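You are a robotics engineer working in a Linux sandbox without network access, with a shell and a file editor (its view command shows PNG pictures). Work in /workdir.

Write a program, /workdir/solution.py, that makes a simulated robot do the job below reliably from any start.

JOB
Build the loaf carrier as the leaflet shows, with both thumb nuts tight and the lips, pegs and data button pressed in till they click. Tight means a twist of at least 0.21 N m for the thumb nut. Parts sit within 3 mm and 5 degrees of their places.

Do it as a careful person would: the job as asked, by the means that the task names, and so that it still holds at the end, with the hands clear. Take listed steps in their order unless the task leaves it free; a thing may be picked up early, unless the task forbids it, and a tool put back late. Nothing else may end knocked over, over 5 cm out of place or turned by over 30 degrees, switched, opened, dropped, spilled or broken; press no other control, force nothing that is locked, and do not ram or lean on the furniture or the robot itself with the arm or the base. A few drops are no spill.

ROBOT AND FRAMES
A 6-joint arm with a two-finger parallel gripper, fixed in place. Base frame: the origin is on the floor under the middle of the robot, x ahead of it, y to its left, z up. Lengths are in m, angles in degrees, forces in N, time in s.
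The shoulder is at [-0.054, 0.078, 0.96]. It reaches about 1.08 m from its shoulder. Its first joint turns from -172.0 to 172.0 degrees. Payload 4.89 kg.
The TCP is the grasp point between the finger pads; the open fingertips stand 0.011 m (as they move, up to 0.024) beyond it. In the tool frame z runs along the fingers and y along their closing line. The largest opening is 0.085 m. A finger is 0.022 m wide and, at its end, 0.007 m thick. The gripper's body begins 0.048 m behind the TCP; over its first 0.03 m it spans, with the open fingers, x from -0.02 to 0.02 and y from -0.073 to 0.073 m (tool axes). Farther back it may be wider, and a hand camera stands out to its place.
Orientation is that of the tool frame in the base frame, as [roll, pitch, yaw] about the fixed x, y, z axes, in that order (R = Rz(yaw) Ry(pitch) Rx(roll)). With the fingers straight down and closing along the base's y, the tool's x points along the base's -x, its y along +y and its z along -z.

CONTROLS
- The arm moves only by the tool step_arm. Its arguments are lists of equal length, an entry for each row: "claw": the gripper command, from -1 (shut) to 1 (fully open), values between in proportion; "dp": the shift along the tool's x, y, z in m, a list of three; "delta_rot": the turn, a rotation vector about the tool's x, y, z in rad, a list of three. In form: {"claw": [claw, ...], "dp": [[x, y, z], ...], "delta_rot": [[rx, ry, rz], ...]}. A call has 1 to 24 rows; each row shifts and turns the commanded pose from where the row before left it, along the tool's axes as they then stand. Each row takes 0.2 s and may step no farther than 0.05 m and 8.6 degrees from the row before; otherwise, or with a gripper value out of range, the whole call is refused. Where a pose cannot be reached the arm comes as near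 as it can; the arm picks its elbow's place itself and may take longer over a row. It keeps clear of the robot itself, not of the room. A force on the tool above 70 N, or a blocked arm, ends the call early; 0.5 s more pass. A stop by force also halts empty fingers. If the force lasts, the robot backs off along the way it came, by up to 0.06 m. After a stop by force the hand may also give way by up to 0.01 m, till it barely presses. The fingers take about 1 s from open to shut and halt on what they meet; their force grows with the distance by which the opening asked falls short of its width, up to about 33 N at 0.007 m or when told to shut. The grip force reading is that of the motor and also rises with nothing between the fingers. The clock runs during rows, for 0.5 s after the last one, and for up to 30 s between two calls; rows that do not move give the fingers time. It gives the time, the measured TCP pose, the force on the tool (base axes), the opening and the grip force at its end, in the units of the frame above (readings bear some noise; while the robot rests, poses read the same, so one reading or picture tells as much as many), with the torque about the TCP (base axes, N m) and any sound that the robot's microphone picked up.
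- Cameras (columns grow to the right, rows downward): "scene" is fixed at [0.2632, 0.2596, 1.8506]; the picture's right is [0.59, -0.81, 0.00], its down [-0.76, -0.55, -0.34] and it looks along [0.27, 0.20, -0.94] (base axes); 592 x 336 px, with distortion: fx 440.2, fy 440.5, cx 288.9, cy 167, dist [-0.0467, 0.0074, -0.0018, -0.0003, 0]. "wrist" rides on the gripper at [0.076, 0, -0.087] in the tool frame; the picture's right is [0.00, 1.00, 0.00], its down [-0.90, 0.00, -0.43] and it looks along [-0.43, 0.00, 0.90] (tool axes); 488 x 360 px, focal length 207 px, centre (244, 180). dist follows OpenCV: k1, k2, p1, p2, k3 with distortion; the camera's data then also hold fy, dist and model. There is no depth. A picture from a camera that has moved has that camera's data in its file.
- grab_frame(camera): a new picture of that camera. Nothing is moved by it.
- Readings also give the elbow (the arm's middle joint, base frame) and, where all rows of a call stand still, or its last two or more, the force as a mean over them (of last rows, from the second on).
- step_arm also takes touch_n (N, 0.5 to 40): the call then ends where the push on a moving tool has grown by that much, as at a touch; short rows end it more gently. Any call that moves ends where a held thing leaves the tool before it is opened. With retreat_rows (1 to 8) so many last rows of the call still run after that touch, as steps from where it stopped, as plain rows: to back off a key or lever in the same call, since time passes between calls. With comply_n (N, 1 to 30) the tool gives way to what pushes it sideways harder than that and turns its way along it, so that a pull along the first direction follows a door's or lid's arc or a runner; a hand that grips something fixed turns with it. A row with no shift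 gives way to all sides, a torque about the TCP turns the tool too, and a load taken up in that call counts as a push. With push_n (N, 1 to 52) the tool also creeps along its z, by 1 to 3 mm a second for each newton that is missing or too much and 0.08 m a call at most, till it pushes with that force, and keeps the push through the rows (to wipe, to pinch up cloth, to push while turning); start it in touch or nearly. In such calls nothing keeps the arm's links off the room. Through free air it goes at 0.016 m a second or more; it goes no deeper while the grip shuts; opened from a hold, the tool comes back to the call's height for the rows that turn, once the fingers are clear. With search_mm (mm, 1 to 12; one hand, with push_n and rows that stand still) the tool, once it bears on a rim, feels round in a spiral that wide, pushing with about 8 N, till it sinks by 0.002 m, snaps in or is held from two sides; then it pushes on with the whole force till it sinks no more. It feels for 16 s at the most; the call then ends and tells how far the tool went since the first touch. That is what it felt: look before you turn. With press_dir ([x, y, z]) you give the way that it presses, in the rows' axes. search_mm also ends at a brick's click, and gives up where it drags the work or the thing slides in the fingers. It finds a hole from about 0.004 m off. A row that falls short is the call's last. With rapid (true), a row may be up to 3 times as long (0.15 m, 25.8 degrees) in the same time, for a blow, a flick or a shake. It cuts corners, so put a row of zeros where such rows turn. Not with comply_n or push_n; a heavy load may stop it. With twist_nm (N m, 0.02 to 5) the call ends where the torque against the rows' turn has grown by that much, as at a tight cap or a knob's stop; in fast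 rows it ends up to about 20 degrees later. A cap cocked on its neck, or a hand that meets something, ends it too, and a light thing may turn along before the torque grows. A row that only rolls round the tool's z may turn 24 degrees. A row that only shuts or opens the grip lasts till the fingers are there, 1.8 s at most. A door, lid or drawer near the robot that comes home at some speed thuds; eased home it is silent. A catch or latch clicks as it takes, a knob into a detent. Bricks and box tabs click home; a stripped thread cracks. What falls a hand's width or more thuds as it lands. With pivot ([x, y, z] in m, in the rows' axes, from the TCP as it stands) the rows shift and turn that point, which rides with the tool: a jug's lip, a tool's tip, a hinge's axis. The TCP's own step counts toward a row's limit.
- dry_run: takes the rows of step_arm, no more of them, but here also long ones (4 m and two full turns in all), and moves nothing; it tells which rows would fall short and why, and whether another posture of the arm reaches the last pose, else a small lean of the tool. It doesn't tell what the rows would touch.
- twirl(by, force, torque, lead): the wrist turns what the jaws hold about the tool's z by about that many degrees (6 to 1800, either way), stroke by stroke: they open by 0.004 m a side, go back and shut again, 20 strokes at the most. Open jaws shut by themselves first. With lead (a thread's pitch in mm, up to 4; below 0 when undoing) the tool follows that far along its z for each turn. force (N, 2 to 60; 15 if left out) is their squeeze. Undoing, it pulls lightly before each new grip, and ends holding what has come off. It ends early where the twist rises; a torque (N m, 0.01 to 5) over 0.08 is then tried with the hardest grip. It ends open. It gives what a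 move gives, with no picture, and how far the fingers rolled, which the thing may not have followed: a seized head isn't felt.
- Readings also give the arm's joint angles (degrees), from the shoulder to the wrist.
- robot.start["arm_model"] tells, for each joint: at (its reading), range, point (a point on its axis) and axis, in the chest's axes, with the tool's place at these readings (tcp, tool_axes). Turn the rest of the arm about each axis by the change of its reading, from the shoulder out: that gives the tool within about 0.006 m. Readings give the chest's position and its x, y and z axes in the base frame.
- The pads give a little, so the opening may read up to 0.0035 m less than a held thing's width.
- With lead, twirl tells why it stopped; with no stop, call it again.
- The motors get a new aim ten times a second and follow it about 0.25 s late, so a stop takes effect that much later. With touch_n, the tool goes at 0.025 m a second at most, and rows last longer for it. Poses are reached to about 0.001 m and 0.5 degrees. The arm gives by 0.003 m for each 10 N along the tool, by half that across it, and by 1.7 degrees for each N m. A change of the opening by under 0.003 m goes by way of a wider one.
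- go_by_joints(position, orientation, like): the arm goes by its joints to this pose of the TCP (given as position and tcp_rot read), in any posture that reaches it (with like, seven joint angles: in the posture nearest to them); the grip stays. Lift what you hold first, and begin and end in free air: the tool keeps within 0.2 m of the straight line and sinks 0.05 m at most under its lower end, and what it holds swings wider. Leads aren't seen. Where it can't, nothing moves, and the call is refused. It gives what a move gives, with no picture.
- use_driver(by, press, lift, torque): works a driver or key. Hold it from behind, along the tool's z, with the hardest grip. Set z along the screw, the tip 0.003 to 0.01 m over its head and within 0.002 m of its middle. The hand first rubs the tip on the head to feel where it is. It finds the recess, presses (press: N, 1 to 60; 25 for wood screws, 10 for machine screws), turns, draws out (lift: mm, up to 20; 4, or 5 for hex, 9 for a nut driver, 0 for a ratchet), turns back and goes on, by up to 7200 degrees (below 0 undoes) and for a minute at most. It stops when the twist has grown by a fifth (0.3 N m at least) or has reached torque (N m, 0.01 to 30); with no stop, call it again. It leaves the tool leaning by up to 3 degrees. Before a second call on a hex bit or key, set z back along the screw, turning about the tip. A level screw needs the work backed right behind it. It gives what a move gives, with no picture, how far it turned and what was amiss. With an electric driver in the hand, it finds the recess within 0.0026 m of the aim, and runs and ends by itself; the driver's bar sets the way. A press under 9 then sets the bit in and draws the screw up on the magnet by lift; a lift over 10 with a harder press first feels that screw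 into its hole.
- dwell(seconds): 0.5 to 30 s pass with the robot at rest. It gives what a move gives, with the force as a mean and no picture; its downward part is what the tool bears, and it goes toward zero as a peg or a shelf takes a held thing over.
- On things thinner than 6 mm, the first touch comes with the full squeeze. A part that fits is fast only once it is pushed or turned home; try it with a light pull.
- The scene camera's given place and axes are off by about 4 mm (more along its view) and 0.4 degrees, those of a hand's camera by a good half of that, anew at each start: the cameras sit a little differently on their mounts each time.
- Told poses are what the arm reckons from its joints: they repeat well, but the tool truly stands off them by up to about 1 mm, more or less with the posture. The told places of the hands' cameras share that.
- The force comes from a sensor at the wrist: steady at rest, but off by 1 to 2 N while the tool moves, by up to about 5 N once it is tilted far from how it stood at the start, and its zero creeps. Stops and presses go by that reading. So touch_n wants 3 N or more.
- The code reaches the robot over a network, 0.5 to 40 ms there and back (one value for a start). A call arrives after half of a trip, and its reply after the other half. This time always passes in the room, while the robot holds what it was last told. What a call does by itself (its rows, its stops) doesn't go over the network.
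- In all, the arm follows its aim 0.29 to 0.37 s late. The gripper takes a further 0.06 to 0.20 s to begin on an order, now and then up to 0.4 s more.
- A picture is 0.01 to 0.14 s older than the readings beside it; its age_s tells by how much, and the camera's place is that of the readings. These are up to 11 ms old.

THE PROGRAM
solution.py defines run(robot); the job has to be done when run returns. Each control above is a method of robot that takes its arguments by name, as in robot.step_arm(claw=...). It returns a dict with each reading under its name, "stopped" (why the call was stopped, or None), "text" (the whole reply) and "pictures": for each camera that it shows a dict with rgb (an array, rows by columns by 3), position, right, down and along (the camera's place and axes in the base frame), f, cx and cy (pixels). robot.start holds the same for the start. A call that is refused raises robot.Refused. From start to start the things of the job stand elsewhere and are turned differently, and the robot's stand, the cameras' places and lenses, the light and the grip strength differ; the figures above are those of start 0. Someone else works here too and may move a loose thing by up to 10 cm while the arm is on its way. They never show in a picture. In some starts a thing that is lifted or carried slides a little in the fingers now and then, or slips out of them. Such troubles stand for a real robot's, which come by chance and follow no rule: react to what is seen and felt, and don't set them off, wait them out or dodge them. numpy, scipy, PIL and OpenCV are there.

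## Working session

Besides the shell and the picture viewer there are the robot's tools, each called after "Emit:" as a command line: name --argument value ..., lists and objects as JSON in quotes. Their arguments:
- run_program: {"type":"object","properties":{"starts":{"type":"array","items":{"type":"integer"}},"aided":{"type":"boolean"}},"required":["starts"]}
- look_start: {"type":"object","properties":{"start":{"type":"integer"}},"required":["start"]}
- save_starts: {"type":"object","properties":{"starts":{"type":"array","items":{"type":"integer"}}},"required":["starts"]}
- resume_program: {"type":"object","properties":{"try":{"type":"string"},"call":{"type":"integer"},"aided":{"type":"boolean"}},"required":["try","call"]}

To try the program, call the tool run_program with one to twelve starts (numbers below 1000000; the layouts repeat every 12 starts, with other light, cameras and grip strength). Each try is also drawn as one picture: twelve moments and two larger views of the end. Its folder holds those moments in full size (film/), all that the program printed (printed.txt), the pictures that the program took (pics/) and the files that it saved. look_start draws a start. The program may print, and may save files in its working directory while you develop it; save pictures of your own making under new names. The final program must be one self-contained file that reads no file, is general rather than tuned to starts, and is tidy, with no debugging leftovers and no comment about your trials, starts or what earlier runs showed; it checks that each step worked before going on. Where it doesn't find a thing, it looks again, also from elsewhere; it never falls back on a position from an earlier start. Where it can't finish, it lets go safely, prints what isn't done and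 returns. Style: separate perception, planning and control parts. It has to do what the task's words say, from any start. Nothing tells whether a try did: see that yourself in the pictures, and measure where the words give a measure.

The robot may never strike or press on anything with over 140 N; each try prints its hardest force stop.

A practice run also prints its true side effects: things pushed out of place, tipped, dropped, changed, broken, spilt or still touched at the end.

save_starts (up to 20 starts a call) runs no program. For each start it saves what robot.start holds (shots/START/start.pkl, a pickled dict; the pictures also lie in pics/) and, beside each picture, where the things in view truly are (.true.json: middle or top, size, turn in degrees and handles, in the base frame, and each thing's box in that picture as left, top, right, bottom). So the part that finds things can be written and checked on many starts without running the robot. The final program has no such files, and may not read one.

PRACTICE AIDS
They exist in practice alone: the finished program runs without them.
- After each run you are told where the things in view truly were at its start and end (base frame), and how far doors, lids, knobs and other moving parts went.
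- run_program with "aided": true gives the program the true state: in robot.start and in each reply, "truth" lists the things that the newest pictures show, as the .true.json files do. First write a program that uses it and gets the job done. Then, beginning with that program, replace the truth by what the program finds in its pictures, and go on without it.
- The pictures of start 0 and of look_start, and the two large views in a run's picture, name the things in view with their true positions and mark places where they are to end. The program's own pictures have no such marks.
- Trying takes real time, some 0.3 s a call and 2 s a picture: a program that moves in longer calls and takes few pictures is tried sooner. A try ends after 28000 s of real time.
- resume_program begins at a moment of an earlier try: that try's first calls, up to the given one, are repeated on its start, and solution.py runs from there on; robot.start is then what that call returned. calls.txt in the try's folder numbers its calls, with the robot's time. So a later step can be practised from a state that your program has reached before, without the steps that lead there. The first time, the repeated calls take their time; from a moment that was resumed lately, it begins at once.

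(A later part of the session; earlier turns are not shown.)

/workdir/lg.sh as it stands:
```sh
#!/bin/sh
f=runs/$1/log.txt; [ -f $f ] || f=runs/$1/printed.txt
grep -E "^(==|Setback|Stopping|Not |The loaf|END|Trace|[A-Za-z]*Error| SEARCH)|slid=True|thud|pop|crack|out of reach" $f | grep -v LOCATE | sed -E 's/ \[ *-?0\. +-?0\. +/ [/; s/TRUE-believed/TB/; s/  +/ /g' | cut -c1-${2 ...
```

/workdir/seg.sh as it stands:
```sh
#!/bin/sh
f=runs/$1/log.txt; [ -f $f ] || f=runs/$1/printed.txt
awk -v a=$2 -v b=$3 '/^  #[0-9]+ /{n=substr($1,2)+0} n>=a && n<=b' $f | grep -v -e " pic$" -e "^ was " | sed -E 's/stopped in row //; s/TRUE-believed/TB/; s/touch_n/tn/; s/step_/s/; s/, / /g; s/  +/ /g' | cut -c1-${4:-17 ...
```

Emit:
run_program --starts '[228,229,230,231,232,233,234,235,236,237,238,239]' --aided true

```text
start 228: the program ran to its end; ended at 1233 s after 512 calls; force stops 0; side effects: none; picture: runs/033_start228/film.png
truly, at the start (base frame, m): carrier floor middle [0.656, 0.44, 0.819], turned -89.0 degrees; end plate middle [0.66, 0.81, 0.802], turned -90.0 degrees; divider middle [0.49, 0.81, 0.787], turned -90.0 degrees; end plate middle [0.66, 0.73, 0.802], turned -90.0 degrees; divider middle [0.49, 0.73, 0.787], turned -90.0 degrees; fence rod middle [0.615, 0.138, 0.814], turned -90.0 degrees; fence rod middle [0.615, 0.08, 0.814], turned -90.0 degrees; fence rod middle [0.615, 0.022, 0.814], turned -90.0 degrees; fence rod middle [0.675, 0.138, 0.814], turned -90.0 degrees; fence rod middle [0.675, 0.08, 0.814], turned -90.0 degrees; fence rod middle [0.675, 0.022, 0.814], turned -90.0 degrees; top rail middle [0.455, 0.425, 0.756], turned -90.0 degrees; lip strip middle [0.399, 0.695, 0.748], turned -87.0 degrees; lip strip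 middle [0.486, 0.655, 0.748], turned 2.0 degrees; lip strip middle [0.52, 0.299, 0.748], turned 74.0 degrees; thumb nut middle [0.419, 0.415, 0.749], turned -143.0 degrees
truly, at the end (base frame, m): carrier floor middle [0.646, 0.43, 0.819], turned -87.0 degrees; end plate middle [0.636, 0.625, 0.815], turned -86.0 degrees; divider middle [0.638, 0.494, 0.788], turned -87.0 degrees; end plate middle [0.657, 0.234, 0.815], turned -87.0 degrees; divider middle [0.646, 0.366, 0.788], turned -87.0 degrees; fence rod middle [0.693, 0.4, 0.815], turned -72.0 degrees; fence rod middle [0.69, 0.465, 0.815], turned -57.0 degrees; fence rod middle [0.686, 0.528, 0.815], turned -42.0 degrees; fence rod middle [0.701, 0.272, 0.815], turned -161.0 degrees; fence rod middle [0.683, 0.592, 0.815], turned -27.0 degrees; fence rod middle [0.697, 0.336, 0.815], turned -59.0 degrees; top rail middle [0.691, 0.432, 0.877], turned -87.0 degrees; lip strip middle [0.589, 0.427, 0.765], turned -87.0 degrees; lip strip middle [0.596, 0.299, 0.765], turned 93.0 degrees; lip strip middle [0.582, 0.555, 0.765], turned 93.0 degrees; thumb nut middle [0.703, 0.237, 0.89], turned 163.0 degrees
#418 Setback: the peg is not seen in its place.
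#512 The loaf carrier is built.
#512 END t1233 calls 512

start 229: the program ran to its end; ended at 1190 s after 500 calls; force stops 0; side effects: none; picture: runs/033_start229/film.png
truly, at the start (base frame, m): carrier floor middle [0.752, 0.402, 0.819], turned -89.0 degrees; end plate middle [0.76, 0.76, 0.802], turned -90.0 degrees; divider middle [0.59, 0.76, 0.787], turned -90.0 degrees; end plate middle [0.76, 0.68, 0.802], turned -90.0 degrees; divider middle [0.59, 0.68, 0.787], turned -90.0 degrees; fence rod middle [0.715, 0.088, 0.814], turned -90.0 degrees; fence rod middle [0.715, 0.03, 0.814], turned -90.0 degrees; fence rod middle [0.715, -0.028, 0.814], turned -90.0 degrees; fence rod middle [0.775, 0.088, 0.814], turned -90.0 degrees; fence rod middle [0.775, 0.03, 0.814], turned -90.0 degrees; fence rod middle [0.775, -0.028, 0.814], turned -90.0 degrees; top rail middle [0.555, 0.375, 0.756], turned -90.0 degrees; lip strip middle [0.623, 0.502, 0.748], turned -87.0 degrees; lip strip middle [0.883, 0.588, 0.748], turned -84.0 degrees; lip strip middle [0.85, 0.216, 0.748], turned 82.0 degrees; thumb nut middle [0.703, -0.106, 0.749], turned -62.0 degrees
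truly, at the end (base frame, m): carrier floor middle [0.718, 0.379, 0.819], turned -80.0 degrees; end plate middle [0.683, 0.571, 0.815], turned -80.0 degrees; divider middle [0.702, 0.441, 0.788], turned -80.0 degrees; fence rod middle [0.768, 0.355, 0.815], turned -80.0 degrees; fence rod middle [0.747, 0.481, 0.815], turned -49.0 degrees; fence rod middle [0.758, 0.418, 0.815], turned -50.0 degrees; fence rod middle [0.735, 0.544, 0.815], turned -5.0 degrees; top rail middle [0.763, 0.387, 0.877], turned -80.0 degrees; lip strip middle [0.639, 0.495, 0.765], turned -80.0 degrees; lip strip middle [0.662, 0.369, 0.765], turned 100.0 degrees; thumb nut middle [0.797, 0.194, 0.89], turned -137.0 degrees; thumb nut middle [0.729, 0.58, 0.89], turned -165.0 degrees
#500 The loaf carrier is built.
#500 END t1190 calls 500

start 230: the program ran to its end; ended at 1758 s after 792 calls; force stops 0; side effects: none; picture: runs/033_start230/film.png
truly, at the start (base frame, m): carrier floor middle [0.65, 0.425, 0.819], turned -90.0 degrees; end plate middle [0.66, 0.81, 0.802], turned -90.0 degrees; divider middle [0.49, 0.81, 0.787], turned -90.0 degrees; end plate middle [0.66, 0.73, 0.802], turned -90.0 degrees; divider middle [0.49, 0.73, 0.787], turned -90.0 degrees; fence rod middle [0.615, 0.138, 0.814], turned -90.0 degrees; fence rod middle [0.615, 0.08, 0.814], turned -90.0 degrees; fence rod middle [0.615, 0.022, 0.814], turned -90.0 degrees; fence rod middle [0.675, 0.138, 0.814], turned -90.0 degrees; fence rod middle [0.675, 0.08, 0.814], turned -90.0 degrees; fence rod middle [0.675, 0.022, 0.814], turned -90.0 degrees; top rail middle [0.455, 0.425, 0.756], turned -90.0 degrees; lip strip middle [0.497, 0.902, 0.748], turned -53.0 degrees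; lip strip middle [0.612, 0.653, 0.748], turned -177.0 degrees; lip strip middle [0.67, 0.183, 0.748], turned 159.0 degrees; thumb nut middle [0.623, -0.019, 0.749], turned -115.0 degrees
truly, at the end (base frame, m): carrier floor middle [0.645, 0.425, 0.819], turned -89.0 degrees; end plate middle [0.641, 0.62, 0.815], turned -89.0 degrees; divider middle [0.639, 0.488, 0.788], turned -89.0 degrees; end plate middle [0.65, 0.229, 0.815], turned -89.0 degrees; divider middle [0.642, 0.361, 0.788], turned -89.0 degrees; fence rod middle [0.691, 0.394, 0.815], turned -74.0 degrees; fence rod middle [0.69, 0.458, 0.815], turned -58.0 degrees; fence rod middle [0.688, 0.522, 0.815], turned -44.0 degrees; fence rod middle [0.687, 0.586, 0.815], turned -89.0 degrees; fence rod middle [0.679, 0.33, 0.763], turned 161.0 degrees; fence rod middle [0.693, 0.33, 0.815], turned -56.0 degrees; top rail middle [0.455, 0.425, 0.756], turned -90.0 degrees; lip strip middle [0.591, 0.295, 0.765], turned -89.0 degrees; lip strip middle [0.588, 0.423, 0.765], turned -89.0 degrees; lip strip middle [0.585, 0.551, 0.765], turned -89.0 degrees; thumb nut middle [0.623, -0.019, 0.749], turned -115.0 degrees
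#254 Setback: a part has slipped in the fingers.
#313 Setback: the rod does not look as expected.
#359 Setback: the rod is not seen in its place.
#381 Setback: the rod could not be taken where it lay.
#395 Setback: the rod could not be taken where it lay.
#409 Setback: the rod could not be taken where it lay.
#501 Setback: the rod does not look as expected.
#511 Setback: the rod does not look as expected.
#521 Setback: the rod does not look as expected.
#536 Setback: the rod is not between the fingers.
#552 Setback: the rod is not between the fingers.
#637 Setback: the rod does not look as expected.
#763 Setback: the rod could not be taken where it lay.
#777 Setback: the rod could not be taken where it lay.
#791 Setback: the rod could not be taken where it lay.
#791 Stopping: dev limit
#792 Not mounted and fast: 1 x rod, 1 x rail, 2 x nut, 1 x button, 2 x peg.
#792 END t1758 calls 792

start 231: the program ran to its end; ended at 1152 s after 457 calls; force stops 0; side effects: none; picture: runs/033_start231/film.png
truly, at the start (base frame, m): carrier floor middle [0.714, 0.358, 0.819], turned -89.0 degrees; end plate middle [0.71, 0.76, 0.802], turned -90.0 degrees; divider middle [0.54, 0.76, 0.787], turned -90.0 degrees; end plate middle [0.71, 0.68, 0.802], turned -90.0 degrees; divider middle [0.54, 0.68, 0.787], turned -90.0 degrees; fence rod middle [0.665, 0.088, 0.814], turned -90.0 degrees; fence rod middle [0.665, 0.03, 0.814], turned -90.0 degrees; fence rod middle [0.665, -0.028, 0.814], turned -90.0 degrees; fence rod middle [0.725, 0.088, 0.814], turned -90.0 degrees; fence rod middle [0.725, 0.03, 0.814], turned -90.0 degrees; fence rod middle [0.725, -0.028, 0.814], turned -90.0 degrees; top rail middle [0.505, 0.375, 0.756], turned -90.0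 degrees; lip strip middle [0.582, 0.521, 0.748], turned -112.0 degrees; lip strip middle [0.814, 0.224, 0.748], turned -91.0 degrees; lip strip middle [0.579, -0.127, 0.748], turned -38.0 degrees; thumb nut middle [0.544, 0.042, 0.765], turned -18.0 degrees
truly, at the end (base frame, m): carrier floor middle [0.708, 0.358, 0.819], turned -87.0 degrees; end plate middle [0.698, 0.554, 0.815], turned -87.0 degrees; divider middle [0.7, 0.422, 0.788], turned -87.0 degrees; end plate middle [0.719, 0.163, 0.815], turned -87.0 degrees; divider middle [0.707, 0.294, 0.788], turned -87.0 degrees; fence rod middle [0.756, 0.329, 0.815], turned -72.0 degrees; fence rod middle [0.749, 0.456, 0.815], turned -57.0 degrees; fence rod middle [0.752, 0.392, 0.815], turned -57.0 degrees; fence rod middle [0.762, 0.201, 0.815], turned -27.0 degrees; fence rod middle [0.759, 0.265, 0.815], turned -72.0 degrees; fence rod middle [0.746, 0.521, 0.815], turned 2.0 degrees; top rail middle [0.754, 0.361, 0.877], turned -87.0 degrees; lip strip middle [0.651, 0.355, 0.765], turned -87.0 degrees; lip strip middle [0.658, 0.227, 0.765], turned -87.0 degrees; lip strip middle [0.644, 0.483, 0.765], turned 93.0 degrees; thumb nut middle [0.743, 0.556, 0.89], turned -165.0 degrees
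#71 Setback: the lip does not look as expected.
#457 The loaf carrier is built.
#457 END t1152 calls 457

start 232: the program ran to its end; ended at 1102 s after 436 calls; force stops 0; side effects: none; picture: runs/033_start232/film.png
truly, at the start (base frame, m): carrier floor middle [0.75, 0.375, 0.819], turned -90.0 degrees; end plate middle [0.76, 0.76, 0.802], turned -90.0 degrees; divider middle [0.59, 0.76, 0.787], turned -90.0 degrees; end plate middle [0.76, 0.68, 0.802], turned -90.0 degrees; divider middle [0.59, 0.68, 0.787], turned -90.0 degrees; fence rod middle [0.715, 0.088, 0.814], turned -90.0 degrees; fence rod middle [0.715, 0.03, 0.814], turned -90.0 degrees; fence rod middle [0.715, -0.028, 0.814], turned -90.0 degrees; fence rod middle [0.775, 0.088, 0.814], turned -90.0 degrees; fence rod middle [0.775, 0.03, 0.814], turned -90.0 degrees; fence rod middle [0.775, -0.028, 0.814], turned -90.0 degrees; top rail middle [0.555, 0.375, 0.756], turned -90.0 degrees; lip strip middle [0.628, 0.616, 0.748], turned 169.0 degrees; lip strip middle [0.617, 0.415, 0.748], turned -66.0 degrees; lip strip middle [0.926, 0.126, 0.748], turned -1.0 degrees; thumb nut middle [0.82, -0.063, 0.749], turned 0.0 degrees
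truly, at the end (base frame, m): carrier floor middle [0.723, 0.355, 0.819], turned -83.0 degrees; end plate middle [0.699, 0.549, 0.815], turned -83.0 degrees; divider middle [0.711, 0.418, 0.788], turned -83.0 degrees; end plate middle [0.747, 0.161, 0.815], turned -83.0 degrees; divider middle [0.727, 0.291, 0.788], turned -83.0 degrees; fence rod middle [0.773, 0.328, 0.815], turned -68.0 degrees; fence rod middle [0.758, 0.456, 0.815], turned -56.0 degrees; fence rod middle [0.765, 0.392, 0.815], turned -53.0 degrees; fence rod middle [0.788, 0.202, 0.815], turned -23.0 degrees; fence rod middle [0.78, 0.265, 0.815], turned -68.0 degrees; fence rod middle [0.75, 0.519, 0.815], turned 7.0 degrees; top rail middle [0.768, 0.36, 0.877], turned -83.0 degrees; lip strip middle [0.667, 0.348, 0.765], turned -83.0 degrees; lip strip middle [0.652, 0.475, 0.765], turned -83.0 degrees; lip strip middle [0.682, 0.221, 0.765], turned 97.0 degrees; thumb nut middle [0.746, 0.555, 0.89], turned 19.0 degrees
#436 The loaf carrier is built.
#436 END t1102 calls 436

start 233: the program ran to its end; ended at 1172 s after 479 calls; force stops 0; side effects: none; picture: runs/033_start233/film.png
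truly, at the start (base frame, m): carrier floor middle [0.654, 0.462, 0.819], turned -91.0 degrees; end plate middle [0.66, 0.81, 0.802], turned -90.0 degrees; divider middle [0.49, 0.81, 0.787], turned -90.0 degrees; end plate middle [0.66, 0.73, 0.802], turned -90.0 degrees; divider middle [0.49, 0.73, 0.787], turned -90.0 degrees; fence rod middle [0.615, 0.138, 0.814], turned -90.0 degrees; fence rod middle [0.615, 0.08, 0.814], turned -90.0 degrees; fence rod middle [0.615, 0.022, 0.814], turned -90.0 degrees; fence rod middle [0.675, 0.138, 0.814], turned -90.0 degrees; fence rod middle [0.675, 0.08, 0.814], turned -90.0 degrees; fence rod middle [0.675, 0.022, 0.814], turned -90.0 degrees; top rail middle [0.455, 0.425, 0.756], turned -90.0 degrees; lip strip middle [0.522, 0.603, 0.748], turned -83.0 degrees; lip strip middle [0.546, 0.329, 0.748], turned -84.0 degrees; lip strip middle [0.838, 0.094, 0.748], turned -50.0 degrees; thumb nut middle [0.508, 0.072, 0.765], turned -172.0 degrees
truly, at the end (base frame, m): carrier floor middle [0.63, 0.449, 0.819], turned -84.0 degrees; end plate middle [0.611, 0.644, 0.815], turned -84.0 degrees; divider middle [0.62, 0.512, 0.788], turned -84.0 degrees; end plate middle [0.65, 0.253, 0.815], turned -84.0 degrees; divider middle [0.633, 0.385, 0.788], turned -84.0 degrees; fence rod middle [0.679, 0.422, 0.815], turned -57.0 degrees; fence rod middle [0.672, 0.485, 0.815], turned -54.0 degrees; fence rod middle [0.666, 0.549, 0.815], turned -39.0 degrees; fence rod middle [0.692, 0.294, 0.815], turned -159.0 degrees; fence rod middle [0.66, 0.613, 0.815], turned -10.0 degrees; fence rod middle [0.686, 0.358, 0.815], turned -54.0 degrees; top rail middle [0.676, 0.453, 0.877], turned -84.0 degrees; lip strip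 middle [0.573, 0.443, 0.765], turned -84.0 degrees; lip strip middle [0.56, 0.57, 0.765], turned -84.0 degrees; lip strip middle [0.586, 0.315, 0.765], turned 96.0 degrees; thumb nut middle [0.656, 0.648, 0.89], turned 131.0 degrees
#152 Setback: a part has slipped in the fingers.
#256 Setback: the rod does not go in.
#479 The loaf carrier is built.
#479 END t1172 calls 479

start 234: the program ran to its end; ended at 1178 s after 475 calls; force stops 0; side effects: none; picture: runs/033_start234/film.png
truly, at the start (base frame, m): carrier floor middle [0.75, 0.406, 0.819], turned -89.0 degrees; end plate middle [0.76, 0.81, 0.802], turned -90.0 degrees; divider middle [0.59, 0.81, 0.787], turned -90.0 degrees; end plate middle [0.76, 0.73, 0.802], turned -90.0 degrees; divider middle [0.59, 0.73, 0.787], turned -90.0 degrees; fence rod middle [0.715, 0.138, 0.814], turned -90.0 degrees; fence rod middle [0.715, 0.08, 0.814], turned -90.0 degrees; fence rod middle [0.715, 0.022, 0.814], turned -90.0 degrees; fence rod middle [0.775, 0.138, 0.814], turned -90.0 degrees; fence rod middle [0.775, 0.08, 0.814], turned -90.0 degrees; fence rod middle [0.775, 0.022, 0.814], turned -90.0 degrees; top rail middle [0.555, 0.425, 0.756], turned -90.0 degrees; lip strip middle [0.836, 0.648, 0.748], turned 176.0 degrees; lip strip middle [0.852, 0.442, 0.748], turned 95.0 degrees; lip strip middle [0.617, 0.55, 0.748], turned -81.0 degrees; thumb nut middle [0.553, -0.015, 0.752], turned -57.0 degrees
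truly, at the end (base frame, m): carrier floor middle [0.71, 0.391, 0.819], turned -77.0 degrees; end plate middle [0.755, 0.2, 0.815], turned -77.0 degrees; divider middle [0.691, 0.452, 0.788], turned -77.0 degrees; end plate middle [0.665, 0.582, 0.815], turned -77.0 degrees; divider middle [0.721, 0.327, 0.788], turned -77.0 degrees; fence rod middle [0.762, 0.37, 0.815], turned -76.0 degrees; fence rod middle [0.747, 0.432, 0.815], turned -61.0 degrees; fence rod middle [0.733, 0.495, 0.815], turned -46.0 degrees; fence rod middle [0.791, 0.245, 0.815], turned -152.0 degrees; fence rod middle [0.718, 0.557, 0.815], turned -2.0 degrees; fence rod middle [0.776, 0.307, 0.815], turned -61.0 degrees; top rail middle [0.754, 0.401, 0.877], turned -77.0 degrees; lip strip middle [0.683, 0.253, 0.765], turned 103.0 degrees; lip strip middle [0.654, 0.378, 0.765], turned 103.0 degrees; lip strip middle [0.625, 0.502, 0.765], turned -77.0 degrees; thumb nut middle [0.71, 0.592, 0.89], turned 12.0 degrees
#475 The loaf carrier is built.
#475 END t1178 calls 475

start 235: the program ran to its end; ended at 1079 s after 429 calls; force stops 0; side effects: none; picture: runs/033_start235/film.png
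truly, at the start (base frame, m): carrier floor middle [0.65, 0.375, 0.819], turned -90.0 degrees; end plate middle [0.66, 0.76, 0.802], turned -90.0 degrees; divider middle [0.49, 0.76, 0.787], turned -90.0 degrees; end plate middle [0.66, 0.68, 0.802], turned -90.0 degrees; divider middle [0.49, 0.68, 0.787], turned -90.0 degrees; fence rod middle [0.615, 0.088, 0.814], turned -90.0 degrees; fence rod middle [0.615, 0.03, 0.814], turned -90.0 degrees; fence rod middle [0.615, -0.028, 0.814], turned -90.0 degrees; fence rod middle [0.675, 0.088, 0.814], turned -90.0 degrees; fence rod middle [0.675, 0.03, 0.814], turned -90.0 degrees; fence rod middle [0.675, -0.028, 0.814], turned -90.0 degrees; top rail middle [0.455, 0.375, 0.756], turned -90.0 degrees; lip strip middle [0.532, 0.447, 0.748], turned 74.0 degrees; lip strip middle [0.406, 0.475, 0.748], turned 85.0 degrees; lip strip middle [0.529, -0.128, 0.748], turned 176.0 degrees; thumb nut middle [0.716, 0.06, 0.749], turned 133.0 degrees
truly, at the end (base frame, m): carrier floor middle [0.649, 0.375, 0.819], turned -90.0 degrees; end plate middle [0.649, 0.571, 0.815], turned -90.0 degrees; divider middle [0.645, 0.439, 0.788], turned -90.0 degrees; end plate middle [0.649, 0.179, 0.815], turned -90.0 degrees; divider middle [0.645, 0.311, 0.788], turned -90.0 degrees; fence rod middle [0.695, 0.471, 0.815], turned -45.0 degrees; fence rod middle [0.695, 0.215, 0.815], turned -165.0 degrees; fence rod middle [0.696, 0.279, 0.815], turned -60.0 degrees; fence rod middle [0.696, 0.535, 0.815], turned -15.0 degrees; top rail middle [0.695, 0.375, 0.877], turned -90.0 degrees; lip strip middle [0.592, 0.247, 0.765], turned 90.0 degrees; lip strip middle [0.592, 0.375, 0.765], turned 90.0 degrees; lip strip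 middle [0.593, 0.503, 0.765], turned -90.0 degrees; thumb nut middle [0.696, 0.571, 0.89], turned 84.0 degrees; lifting peg middle [0.695, 0.439, 0.891], turned -43.0 degrees; lifting peg middle [0.695, 0.311, 0.891], turned 82.0 degrees
#429 The loaf carrier is built.
#429 END t1079 calls 429

start 236: the program ran to its end; ended at 1264 s after 548 calls; force stops 0; side effects: none; picture: runs/033_start236/film.png
truly, at the start (base frame, m): carrier floor middle [0.634, 0.499, 0.819], turned -88.0 degrees; end plate middle [0.66, 0.86, 0.802], turned -90.0 degrees; divider middle [0.49, 0.86, 0.787], turned -90.0 degrees; end plate middle [0.66, 0.78, 0.802], turned -90.0 degrees; divider middle [0.49, 0.78, 0.787], turned -90.0 degrees; fence rod middle [0.615, 0.188, 0.814], turned -90.0 degrees; fence rod middle [0.615, 0.13, 0.814], turned -90.0 degrees; fence rod middle [0.615, 0.072, 0.814], turned -90.0 degrees; fence rod middle [0.675, 0.188, 0.814], turned -90.0 degrees; fence rod middle [0.675, 0.13, 0.814], turned -90.0 degrees; fence rod middle [0.675, 0.072, 0.814], turned -90.0 degrees; top rail middle [0.455, 0.475, 0.756], turned -90.0 degrees; lip strip middle [0.514, 0.541, 0.748], turned -98.0 degrees; lip strip middle [0.397, 0.597, 0.748], turned -74.0 degrees; lip strip middle [0.519, 0.366, 0.748], turned -69.0 degrees; thumb nut middle [0.449, 0.009, 0.749], turned -74.0 degrees
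truly, at the end (base frame, m): carrier floor middle [0.609, 0.479, 0.819], turned -82.0 degrees; end plate middle [0.579, 0.672, 0.815], turned -82.0 degrees; divider middle [0.595, 0.541, 0.788], turned -81.0 degrees; end plate middle [0.638, 0.285, 0.815], turned -81.0 degrees; divider middle [0.614, 0.415, 0.788], turned -81.0 degrees; fence rod middle [0.659, 0.454, 0.815], turned -67.0 degrees; fence rod middle [0.649, 0.517, 0.815], turned -52.0 degrees; fence rod middle [0.64, 0.58, 0.815], turned -52.0 degrees; fence rod middle [0.678, 0.327, 0.815], turned -21.0 degrees; fence rod middle [0.631, 0.643, 0.815], turned -7.0 degrees; fence rod middle [0.668, 0.39, 0.815], turned -67.0 degrees; top rail middle [0.653, 0.485, 0.877], turned -81.0 degrees; lip strip middle [0.552, 0.47, 0.765], turned -82.0 degrees; lip strip middle [0.533, 0.597, 0.765], turned -82.0 degrees; lip strip middle [0.571, 0.344, 0.765], turned -82.0 degrees; thumb nut middle [0.625, 0.679, 0.89], turned -5.0 degrees
#124 Setback: the nut does not look as expected.
#548 The loaf carrier is built.
#548 END t1264 calls 548

start 237: the program ran to its end; ended at 1252 s after 486 calls; force stops 0; side effects: none; picture: runs/033_start237/film.png
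truly, at the start (base frame, m): carrier floor middle [0.581, 0.119, 0.819], turned -90.0 degrees; end plate middle [0.61, 0.51, 0.802], turned -90.0 degrees; divider middle [0.44, 0.51, 0.787], turned -90.0 degrees; end plate middle [0.61, 0.43, 0.802], turned -90.0 degrees; divider middle [0.44, 0.43, 0.787], turned -90.0 degrees; fence rod middle [0.565, -0.162, 0.814], turned -90.0 degrees; fence rod middle [0.565, -0.22, 0.814], turned -90.0 degrees; fence rod middle [0.565, -0.278, 0.814], turned -90.0 degrees; fence rod middle [0.625, -0.162, 0.814], turned -90.0 degrees; fence rod middle [0.625, -0.22, 0.814], turned -90.0 degrees; fence rod middle [0.625, -0.278, 0.814], turned -90.0 degrees; top rail middle [0.405, 0.125, 0.756], turned -90.0 degrees; lip strip middle [0.655, 0.358, 0.748], turned -172.0 degrees; lip strip middle [0.462, 0.258, 0.748], turned -74.0 degrees; lip strip middle [0.356, 0.228, 0.748], turned 88.0 degrees; thumb nut middle [0.624, -0.121, 0.749], turned 179.0 degrees
truly, at the end (base frame, m): carrier floor middle [0.58, 0.12, 0.819], turned -90.0 degrees; end plate middle [0.581, -0.077, 0.815], turned -90.0 degrees; divider middle [0.576, 0.055, 0.788], turned -90.0 degrees; end plate middle [0.581, 0.316, 0.815], turned -90.0 degrees; divider middle [0.576, 0.183, 0.788], turned -90.0 degrees; fence rod middle [0.627, 0.216, 0.815], turned -45.0 degrees; fence rod middle [0.626, 0.152, 0.815], turned -45.0 degrees; fence rod middle [0.627, 0.088, 0.815], turned -45.0 degrees; fence rod middle [0.626, 0.023, 0.815], turned -75.0 degrees; fence rod middle [0.627, 0.28, 0.815], turned 15.0 degrees; fence rod middle [0.626, -0.041, 0.815], turned -105.0 degrees; top rail middle [0.627, 0.12, 0.877], turned -90.0 degrees; lip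 strip middle [0.523, 0.12, 0.765], turned 90.0 degrees; lip strip middle [0.523, -0.008, 0.765], turned 90.0 degrees; lip strip middle [0.523, 0.248, 0.765], turned 90.0 degrees; thumb nut middle [0.627, -0.076, 0.89], turned 48.0 degrees
#90 Setback: the peg does not look as expected.
#342 Setback: the nut does not look as expected.
#454 Setback: the peg is not seen as it was put.
#486 The loaf carrier is built.
#486 END t1252 calls 486

start 238: the program ran to its end; ended at 1164 s after 476 calls; force stops 0; side effects: none; picture: runs/033_start238/film.png
truly, at the start (base frame, m): carrier floor middle [0.628, 0.431, 0.819], turned -86.0 degrees; end plate middle [0.61, 0.81, 0.802], turned -90.0 degrees; divider middle [0.44, 0.81, 0.787], turned -90.0 degrees; end plate middle [0.61, 0.73, 0.802], turned -90.0 degrees; divider middle [0.44, 0.73, 0.787], turned -90.0 degrees; fence rod middle [0.565, 0.138, 0.814], turned -90.0 degrees; fence rod middle [0.565, 0.08, 0.814], turned -90.0 degrees; fence rod middle [0.565, 0.022, 0.814], turned -90.0 degrees; fence rod middle [0.625, 0.138, 0.814], turned -90.0 degrees; fence rod middle [0.625, 0.08, 0.814], turned -90.0 degrees; fence rod middle [0.625, 0.022, 0.814], turned -90.0 degrees; top rail middle [0.405, 0.425, 0.756], turned -90.0 degrees; lip strip middle [0.358, 0.613, 0.748], turned 85.0 degrees; lip strip middle [0.482, 0.406, 0.748], turned -132.0 degrees; lip strip middle [0.365, 0.139, 0.748], turned -72.0 degrees; thumb nut middle [0.459, 0.265, 0.749], turned -98.0 degrees
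truly, at the end (base frame, m): carrier floor middle [0.627, 0.431, 0.819], turned -86.0 degrees; end plate middle [0.612, 0.627, 0.815], turned -86.0 degrees; divider middle [0.618, 0.495, 0.788], turned -86.0 degrees; end plate middle [0.64, 0.236, 0.815], turned -86.0 degrees; divider middle [0.627, 0.367, 0.788], turned -86.0 degrees; fence rod middle [0.675, 0.403, 0.815], turned -71.0 degrees; fence rod middle [0.67, 0.466, 0.815], turned -56.0 degrees; fence rod middle [0.665, 0.53, 0.815], turned -41.0 degrees; fence rod middle [0.684, 0.275, 0.815], turned -26.0 degrees; fence rod middle [0.661, 0.594, 0.815], turned -26.0 degrees; fence rod middle [0.68, 0.339, 0.815], turned -55.0 degrees; top rail middle [0.672, 0.435, 0.877], turned -86.0 degrees; lip strip middle [0.579, 0.299, 0.765], turned 94.0 degrees; lip strip middle [0.57, 0.427, 0.765], turned -86.0 degrees; lip strip middle [0.561, 0.555, 0.765], turned 94.0 degrees; thumb nut middle [0.659, 0.63, 0.89], turned -154.0 degrees
#419 Setback: the peg does not look as expected.
#476 The loaf carrier is built.
#476 END t1164 calls 476

start 239: the program ran to its end; ended at 1149 s after 469 calls; force stops 0; side effects: none; picture: runs/033_start239/film.png
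truly, at the start (base frame, m): carrier floor middle [0.635, 0.37, 0.819], turned -90.0 degrees; end plate middle [0.61, 0.81, 0.802], turned -90.0 degrees; divider middle [0.44, 0.81, 0.787], turned -90.0 degrees; end plate middle [0.61, 0.73, 0.802], turned -90.0 degrees; divider middle [0.44, 0.73, 0.787], turned -90.0 degrees; fence rod middle [0.565, 0.138, 0.814], turned -90.0 degrees; fence rod middle [0.565, 0.08, 0.814], turned -90.0 degrees; fence rod middle [0.565, 0.022, 0.814], turned -90.0 degrees; fence rod middle [0.625, 0.138, 0.814], turned -90.0 degrees; fence rod middle [0.625, 0.08, 0.814], turned -90.0 degrees; fence rod middle [0.625, 0.022, 0.814], turned -90.0 degrees; top rail middle [0.405, 0.425, 0.756], turned -90.0 degrees; lip strip middle [0.502, 0.565, 0.748], turned 94.0 degrees; lip strip middle [0.464, 0.477, 0.748], turned -93.0 degrees; lip strip middle [0.531, 0.272, 0.748], turned -98.0 degrees; thumb nut middle [0.53, 0.377, 0.749], turned -157.0 degrees
truly, at the end (base frame, m): carrier floor middle [0.634, 0.37, 0.819], turned -90.0 degrees; end plate middle [0.633, 0.174, 0.815], turned -90.0 degrees; divider middle [0.631, 0.434, 0.788], turned -90.0 degrees; end plate middle [0.635, 0.566, 0.815], turned -91.0 degrees; divider middle [0.63, 0.306, 0.788], turned -90.0 degrees; fence rod middle [0.681, 0.338, 0.815], turned -76.0 degrees; fence rod middle [0.681, 0.402, 0.815], turned -61.0 degrees; fence rod middle [0.681, 0.465, 0.815], turned -49.0 degrees; fence rod middle [0.679, 0.209, 0.815], turned 134.0 degrees; fence rod middle [0.681, 0.53, 0.815], turned -31.0 degrees; fence rod middle [0.68, 0.273, 0.815], turned -60.0 degrees; top rail middle [0.68, 0.369, 0.877], turned -91.0 degrees; lip strip middle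 [0.577, 0.37, 0.765], turned 89.0 degrees; lip strip middle [0.578, 0.498, 0.765], turned -91.0 degrees; lip strip middle [0.577, 0.242, 0.765], turned 89.0 degrees; thumb nut middle [0.682, 0.566, 0.89], turned 165.0 degrees
#360 Setback: a part has slipped in the fingers.
#469 The loaf carrier is built.
#469 END t1149 calls 469
```

```bash
cd /workdir; ./lg.sh 033_start230 140 | awk '/#2[4-9][0-9]|#[3-7][0-9][0-9]/{p=1} p' | head -70
```

```text
== t462 #246 CARRY rod [674.1 80.3 756. ] [-0.] m0.64 -> floor cost 0.1 lean 0 open 28
Setback: a part has slipped in the fingers.
== t477 #255 REVIEW [ 671. 303. 1055.]
== t503 #269 SEARCH
== t592 #311 CARRY rod [674.2 138.2 756. ] [-0.] m0.65 -> floor cost 0.1 lean 0 open 28
Setback: the rod does not look as expected.
== t601 #313 REVIEW [674. 141. 814.]
== t614 #321 CARRY rod [674. 138.6 756.2] [ 0.5 18.1 60.1] m0.56 -> floor cost 0.2 lean 0 open 28
 hand slid=True rod(hand) [ 1.6 -0.1 110.7] [180. -1.9 180. ] m0.53 TB [ 0.8 -0.9 4. ] yaw -89.0 tilt 18
== t646 #338 CARRY rod [663.7 133.6 774.1] [-180. 77.3 -43.4] m0.55 -> floor cost 3.6 lean 7 open 28
 hand slid=True rod(hand) [-43.9 0.1 111.2] [-180. 21.3 180. ] m0.47 TB [-13. 13.3 22.1] yaw -143.0 tilt 101
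 hand slid=True rod(hand) [-90.7 0.1 93.6] [-180. 42.7 180. ] m0.23 TB [ 1.2 33.9 -27.9] yaw -58.0 tilt 0
Setback: the rod is not seen in its place.
== t682 #359 REVIEW [694. 266. 814.]
Setback: the rod could not be taken where it lay.
== t732 #381 REVIEW [678. 330. 762.]
Setback: the rod could not be taken where it lay.
== t787 #395 REVIEW [678. 330. 762.]
Setback: the rod could not be taken where it lay.
== t847 #409 REVIEW [678. 330. 762.]
== t903 #423 SEARCH
== t1067 #499 CARRY rod [ 610.2 -245.2 746. ] [-0.1 90. 0. ] m0.51 -> rod rack cost 8.3 lean 70 open 28
Setback: the rod does not look as expected.
== t1073 #501 REVIEW [ 669. -245. 746.]
== t1087 #509 CARRY rod [ 610.9 -245.4 746. ] [ 179.9 90. -180. ] m0.31 -> rod rack cost 8.3 lean 70 open 28
Setback: the rod does not look as expected.
== t1092 #511 REVIEW [ 668. -244. 746.]
== t1105 #519 CARRY rod [ 660.1 -210.6 746. ] [-0. 90. 0.] m0.31 -> rod rack cost 8.2 lean 70 open 28
Setback: the rod does not look as expected.
== t1110 #521 REVIEW [ 719. -208. 746.]
== t1123 #529 CARRY rod [ 687.8 -238.2 746. ] [-0.4 90. 0. ] m0.34 -> rod rack cost 8.2 lean 70 open 28
Setback: the rod is not between the fingers.
== t1136 #536 REVIEW [ 796. -240. 769.]
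== t1150 #544 CARRY rod [ 687.8 -245.8 746. ] [-179.5 90. -179.1] m0.38 -> rod rack cost 8.6 lean 55 open 28
Setback: the rod is not between the fingers.
== t1168 #552 REVIEW [ 691. -245. 768.]
== t1181 #560 SEARCH
== t1340 #635 CARRY rod [ 620.8 -234.3 746. ] [ 0.2 90. 0. ] m0.39 -> rod rack cost 8.3 lean 70 open 28
Setback: the rod does not look as expected.
== t1346 #637 REVIEW [ 678. -239. 746.]
== t1359 #645 SEARCH
Setback: the rod could not be taken where it lay.
== t1607 #763 REVIEW [678. 329. 762.]
Setback: the rod could not be taken where it lay.
== t1667 #777 REVIEW [679. 330. 762.]
Setback: the rod could not be taken where it lay.
Stopping: dev limit
Not mounted and fast: 1 x rod, 1 x rail, 2 x nut, 1 x button, 2 x peg.
END t1758 calls 792
```

```bash
cd /workdir; ./seg.sh 033_start228 400 440 150; echo ....; ./seg.sh 033_start233 240 258 150
```

```text
 #400 t1028 s23 [609.5 190.7 811. ] [179.9 -6.8 90.3] F[-0.2 0.0 -0.8] T[0.03 -0.04 0.03] w36.0 
 track peg [608.5 195.8 747.3] [ -0. 0. -90.] m0.55 TRUE none
 #402 t1029 s1 [608. 190.8 807.9] [179.9 -6.7 89.9] F[-0.3 -0.4 -0.4] T[0.08 -0.05 0.03] w36.0 
 #403 t1032 s7 tn=8 [608.2 195.2 774.1] [179.9 -6.7 89.8] F[-0.2 -0.5 -0.3] T[0.09 -0.02 0.03] w36.0 
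 #404 t1033 s1 [608.3 195.1 773.9] [179.9 -6.7 89.8] F[-0.3 -0.4 -0.5] T[0.08 -0.03 0.02] w19.6 
 #405 t1035 s6 [607.7 194.9 792.4] [179.9 -6.7 89.8] F[0.0 -0.5 -1.4] T[0.11 0.02 0.04] w19.6 
 hand slid=True peg(hand) [-5. -0. 31.4] [ 180. 5.3 -180. ] m0.56 TRUE none
 #407 t1040 s22 [692.4 368.4 938.8] [179.7 -5.1 -161.8] F[-0.9 0.0 -0.4] T[0.01 -0.13 0.03] w19.6 
 hand slid=False peg(hand) [-4.8 0. 31.5] [180. 5.3 180. ] m0.12 TRUE none
 floor 0.76 floor [644.7 429.9 756.5] [ 0. -0. 3.2] m0.00 TB [ 1.3 0.1 -0. ] yaw -87.0 tilt 0
 #409 t1042 s4 tn=7 [692.5 368.6 924. ] [179.7 -5.1 -161.9] F[-0.8 -0.5 -0.9] T[0.08 -0.11 0.02] w19.6 
 #410 t1043 s2 [692.5 368.6 924.2] [179.7 -5.1 -161.9] F[-0.9 -0.4 -0.6] T[0.06 -0.12 0.02] w19.6 
 #411 t1044 s2 [691.5 368.1 924. ] [-179.6 -5.4 -161.9] F[-0.3 -0.1 -1.0] T[0.03 -0.05 0.01] w19.6 
 lined [ 0.9 -0.1 0.3] 0.43
 #412 t1046 s9 tn=7 [691.7 367.8 915.2] [-179.6 -5.4 -161.9] F[-0.4 -0.9 0.3] T[0.16 -0.09 0.03] w19.6 9: touch 
 left 2.9
 #413 t1048 s6 tn=15 [691.8 367.8 915.1] [-179.6 -5.4 -161.9] F[-0.8 0.0 0.3] T[0.02 -0.14 0.03] w19.6 6: touch 
 left 2.8
 #414 t1050 s8 tn=25 [692.2 368. 915.1] [-179.6 -5.4 -161.9] F[-1.0 -0.5 1.9] T[0.05 -0.09 0.01] w19.6 8: touch 
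 left 2.8
 #415 t1053 s9 tn=33 [692.9 368.4 914.9] [-179.6 -5.4 -161.9] F[-0.2 -0.3 2.3] T[0.07 -0.1 0.03] w19.6 9: touch 
 left 2.6
 #416 t1055 s1 [692.1 367.6 914.1] [-179.6 -5.4 -161.9] F[-1.0 -0.3 -0.1] T[0.04 -0.14 0.03] w28.1 
 #417 t1056 s6 [695.8 369.2 958.5] [-179.6 -5.4 -161.9] F[-0.8 -0.5 -0.6] T[0.07 -0.11 0.0] w28.1 
 floor 0.77 floor [644.8 430. 756.5] [ 0. -0. 3.3] m0.00 TB [ 1.2 0. -0. ] yaw -87.0 tilt 0
 height None peg [694.4 368.7 880.5] [ 0. -0. 3.3] m0.00 TRUE none
Setback: the peg is not seen in its place.
== t1056 #418 REVIEW [694. 369. 891.]
== t1056 #418 LOCATE_FLOOR
 #419 t1059 s7 [710.7 434. 992.2] [180.0 -6.1 -176.5] F[-0.3 -0.1 -0.6] T[0.02 -0.04 0.02] w85.1 
 #421 t1062 s9 [637.3 309.3 943.2] [180.0 18.9 -176.6] F[-0.4 -0.4 0.1] T[0.05 -0.02 0.08] w85.1 
 #423 t1065 s12 [623.1 548.8 944. ] [180.0 18.9 -176.6] F[-0.3 0.0 0.1] T[0.02 0.02 0.06] w85.1 
 floor 0.73 floor [644.7 430. 756.5] [ 0. -0. 3.2] m0.00 TB [1.3 0. 0. ] yaw -87.0 tilt 0 (3.7s)
 #425 t1072 s12 [744.8 326.1 980.8] [179.8 -6.1 140.3] F[-0.7 -0.7 -0.5] T[0.13 -0.09 0.01] w85.1 
 #427 t1077 s16 [618.5 361.7 895.9] [-180.0 53.9 -174.6] F[-0.9 -0.2 0.8] T[0.03 0.11 0.08] w85.1 
 #429 t1080 s13 [718.6 382.8 961.4] [180.0 6.1 -149.7] F[-0.5 -0.7 0.3] T[0.09 -0.05 0.05] w85.1 
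 #431 t1084 s15 [693.3 370.8 926.2] [180.0 19.2 -69.7] F[-0.7 -0.8 -0.5] T[0.17 -0.09 -0.02] w85.1 
 height 0.0 rail [690.7 432.6 872.5] [ 0. -0. 3.2] m0.82 TB [ 0.3 -0.6 0.5] yaw -87.0 tilt 0
 reconsidered True rail [690.7 432.6 872.5] [ 0. -0. 3.2] m0.82 TB [ 0.3 -0.6 0.5] yaw -87.0 tilt 0
 height -0.6 rod [692.5 400.6 756.5] [ 0. -0. 3.2] m0.68 TB [ 0.5 -0.6 0.5] yaw -72.0 tilt 0
 reconsidered True rod [692.5 400.6 756.5] [ 0. -0. 3.2] m0.68 TB [ 0.5 -0.6 0.5] yaw -72.0 tilt 0
 height -0.6 rod [696.1 336.7 756.5] [ 0. -0. 3.2] m0.63 TB [ 0.9 -0.7 0.5] yaw -59.0 tilt 0
 reconsidered True rod [696.1 336.7 756.5] [ 0. -0. 3.2] m0.63 TB [ 0.9 -0.7 0.5] yaw -59.0 tilt 0
 height -1.2 divider [644.4 365.8 756.5] [ 0. -0. 3.2] m0.77 TB [1.6 0.2 0. ] yaw -87.0 tilt 0
 reconsidered True divider [644.4 365.8 756.5] [ 0. -0. 3.2] m0.77 TB [1.6 0.2 0. ] yaw -87.0 tilt 0
 height None peg [694.3 368.7 880.5] [ 0. -0. 3.2] m0.00 TRUE none
 reconsidered False peg [694.3 368.7 880.5] [ 0. -0. 3.2] m0.00 TRUE none
 height None peg [539.5 22.4 755.9] [-0. -0. 0.1] m0.00 TRUE none
 height None peg [539.4 138.4 755.9] [-0. -0. 0.1] m0.00 TRUE none
 height None peg [694.3 368.7 880.5] [ 0. -0. 3.2] m0.00 TRUE none
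 found peg [785.6 389. 767.9] [ 180. -0. -180.] m0.68 (3.5s)
 #433 t1093 s20 [806.5 382.4 971.8] [179.7 5.9 163.3] F[-0.5 -0.5 -0.1] T[0.06 -0.05 0.04] w85.1 
 #435 t1096 s8 [765.7 385.8 898.3] [180.0 30.0 -171.6] F[-0.1 -0.3 -0.3] T[0.05 0.03 0.07] w85.1 
 #437 t1099 s11 [807.4 418.3 904.1] [179.9 6.1 -126.6] F[-0.3 -0.3 -0.3] T[0.06 -0.02 0.03] w85.1 
 #439 t1103 s15 [783.5 391.3 907.7] [179.9 19.1 -46.9] F[-0.8 -0.8 -0.6] T[0.15 -0.1 -0.04] w85.1 
 track peg [785.2 389.1 767.9] [ 180. -0. -178.] m0.79 TRUE none
 reconsidered True peg [785.2 389.1 767.9] [ 180. -0. -178.] m0.79 TRUE none (2.6s)
== t1103 #440 CARRY peg [785.2 389.1 767.9] [ 180. -0. -178.] m0.79 -> bench cost 12.7 lean 150 open 30
....
 track rod [615. 139. 756.] [-0. -0. 0.2] m0.66 TB [ 0. -1. -0.] yaw -90.0 tilt 0
 #241 t449 s2 [614.7 139.4 900.3] [-179.5 -0.1 180.0] F[-0.7 0.0 0.8] T[-0.01 -0.1 0.03] w27.5 
 #242 t451 s7 tn=8 [614.1 139.3 866.2] [-179.5 -0.1 180.0] F[-0.1 0.6 0.7] T[-0.1 -0.01 0.04] w27.5 
 #243 t452 s1 [614.1 139.3 866.3] [-179.6 -0.1 180.0] F[-0.4 0.6 0.9] T[-0.07 -0.08 0.04] w11.9 
 #244 t454 s6 [614.8 139.7 884. ] [-179.5 -0.1 180.0] F[-0.4 0.2 0.1] T[-0.02 -0.06 0.01] w11.9 
 hand slid=False rod(hand) [ -0.8 0.2 110.1] [-179.9 0.1 180. ] m0.63 TB [ 0.7 -0.2 0. ] yaw -90.0 tilt 0
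 #246 t459 s19 [678.8 422.8 897.4] [-179.5 -0.5 -159.3] F[-0.1 0.2 0.4] T[-0.03 -0.01 0.03] w11.9 
 hand slid=False rod(hand) [ -0.9 0.2 110.2] [-179.9 0.1 180. ] m0.48 TB [ 1.1 -0.6 -0.1] yaw -69.0 tilt 1
 floor 0.77 floor [629.8 449.7 756.6] [ 0. -0. 5.9] m0.00 TB [ 0.2 -0.7 -0.1] yaw -84.0 tilt 0
 #248 t461 s4 tn=7 [677.7 422.5 883. ] [-179.5 -0.5 -159.3] F[-0.6 1.2 0.7] T[-0.15 -0.07 0.03] w11.6 
 #249 t462 s2 [677.7 422.4 883. ] [-179.5 -0.5 -159.3] F[-0.3 0.4 0.7] T[-0.03 -0.03 0.03] w11.6 
 #250 t463 s2 [678.3 422.5 883. ] [-179.9 -0.1 -159.3] F[-0.5 -0.2 0.6] T[-0.13 0.07 0.02] w11.6 
 lined [-0.1 -0.1 -0.1] 0.24
 #251 t464 s11 tn=7 [678.6 422.6 883. ] [-180.0 0.1 -159.3] F[-0.1 0.6 0.7] T[-0.06 -0.08 0.03] w11.6 4: touch 
 left 16.1
 #252 t466 s12 tn=10 [678.9 422.7 882.9] [-180.0 0.2 -159.3] F[0.2 0.3 1.6] T[0.0 -0.13 0.02] w11.6 5: touch 
 left 16.0
 SEARCH-MM
 #253 t483 s2 push_n=3 search_mm=4 [679.2 424. 881.6] [-179.9 0.1 -159.5] F[-0.6 -1.0 3.9] T[-0.24 -0.04 0.02] w11.9 
 #254 t484 s11 tn=7 [679.6 424.2 881.6] [-179.9 0.2 -158.9] F[-0.3 0.7 1.5] T[-0.15 -0.17 0.02] w11.6 4: touch 
 left 14.7
 #255 t486 s11 tn=10 [680.1 424. 881.7] [-179.9 0.3 -158.9] F[0.4 1.1 1.0] T[-0.19 -0.13 0.02] w11.6 5: touch 
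 left 14.8
 #256 t487 s3 [679.1 424.5 897.3] [180.0 0.1 -159.0] F[-0.5 0.3 0.1] T[-0.02 -0.06 0.0] w11.6 
Setback: the rod does not go in.
 #257 t488 s3 [679.2 424.5 897.2] [-179.9 0.1 -158.9] F[-0.2 0.3 -0.2] T[-0.03 -0.03 0.02] w11.6 
== t488 #257 REVIEW [679. 423. 757.]
== t488 #257 LOCATE_FLOOR
 #258 t492 s11 [694.3 433.8 992. ] [-179.9 -6.2 166.4] F[-0.1 0.3 -0.2] T[-0.05 -0.02 0.04] w11.6 
```

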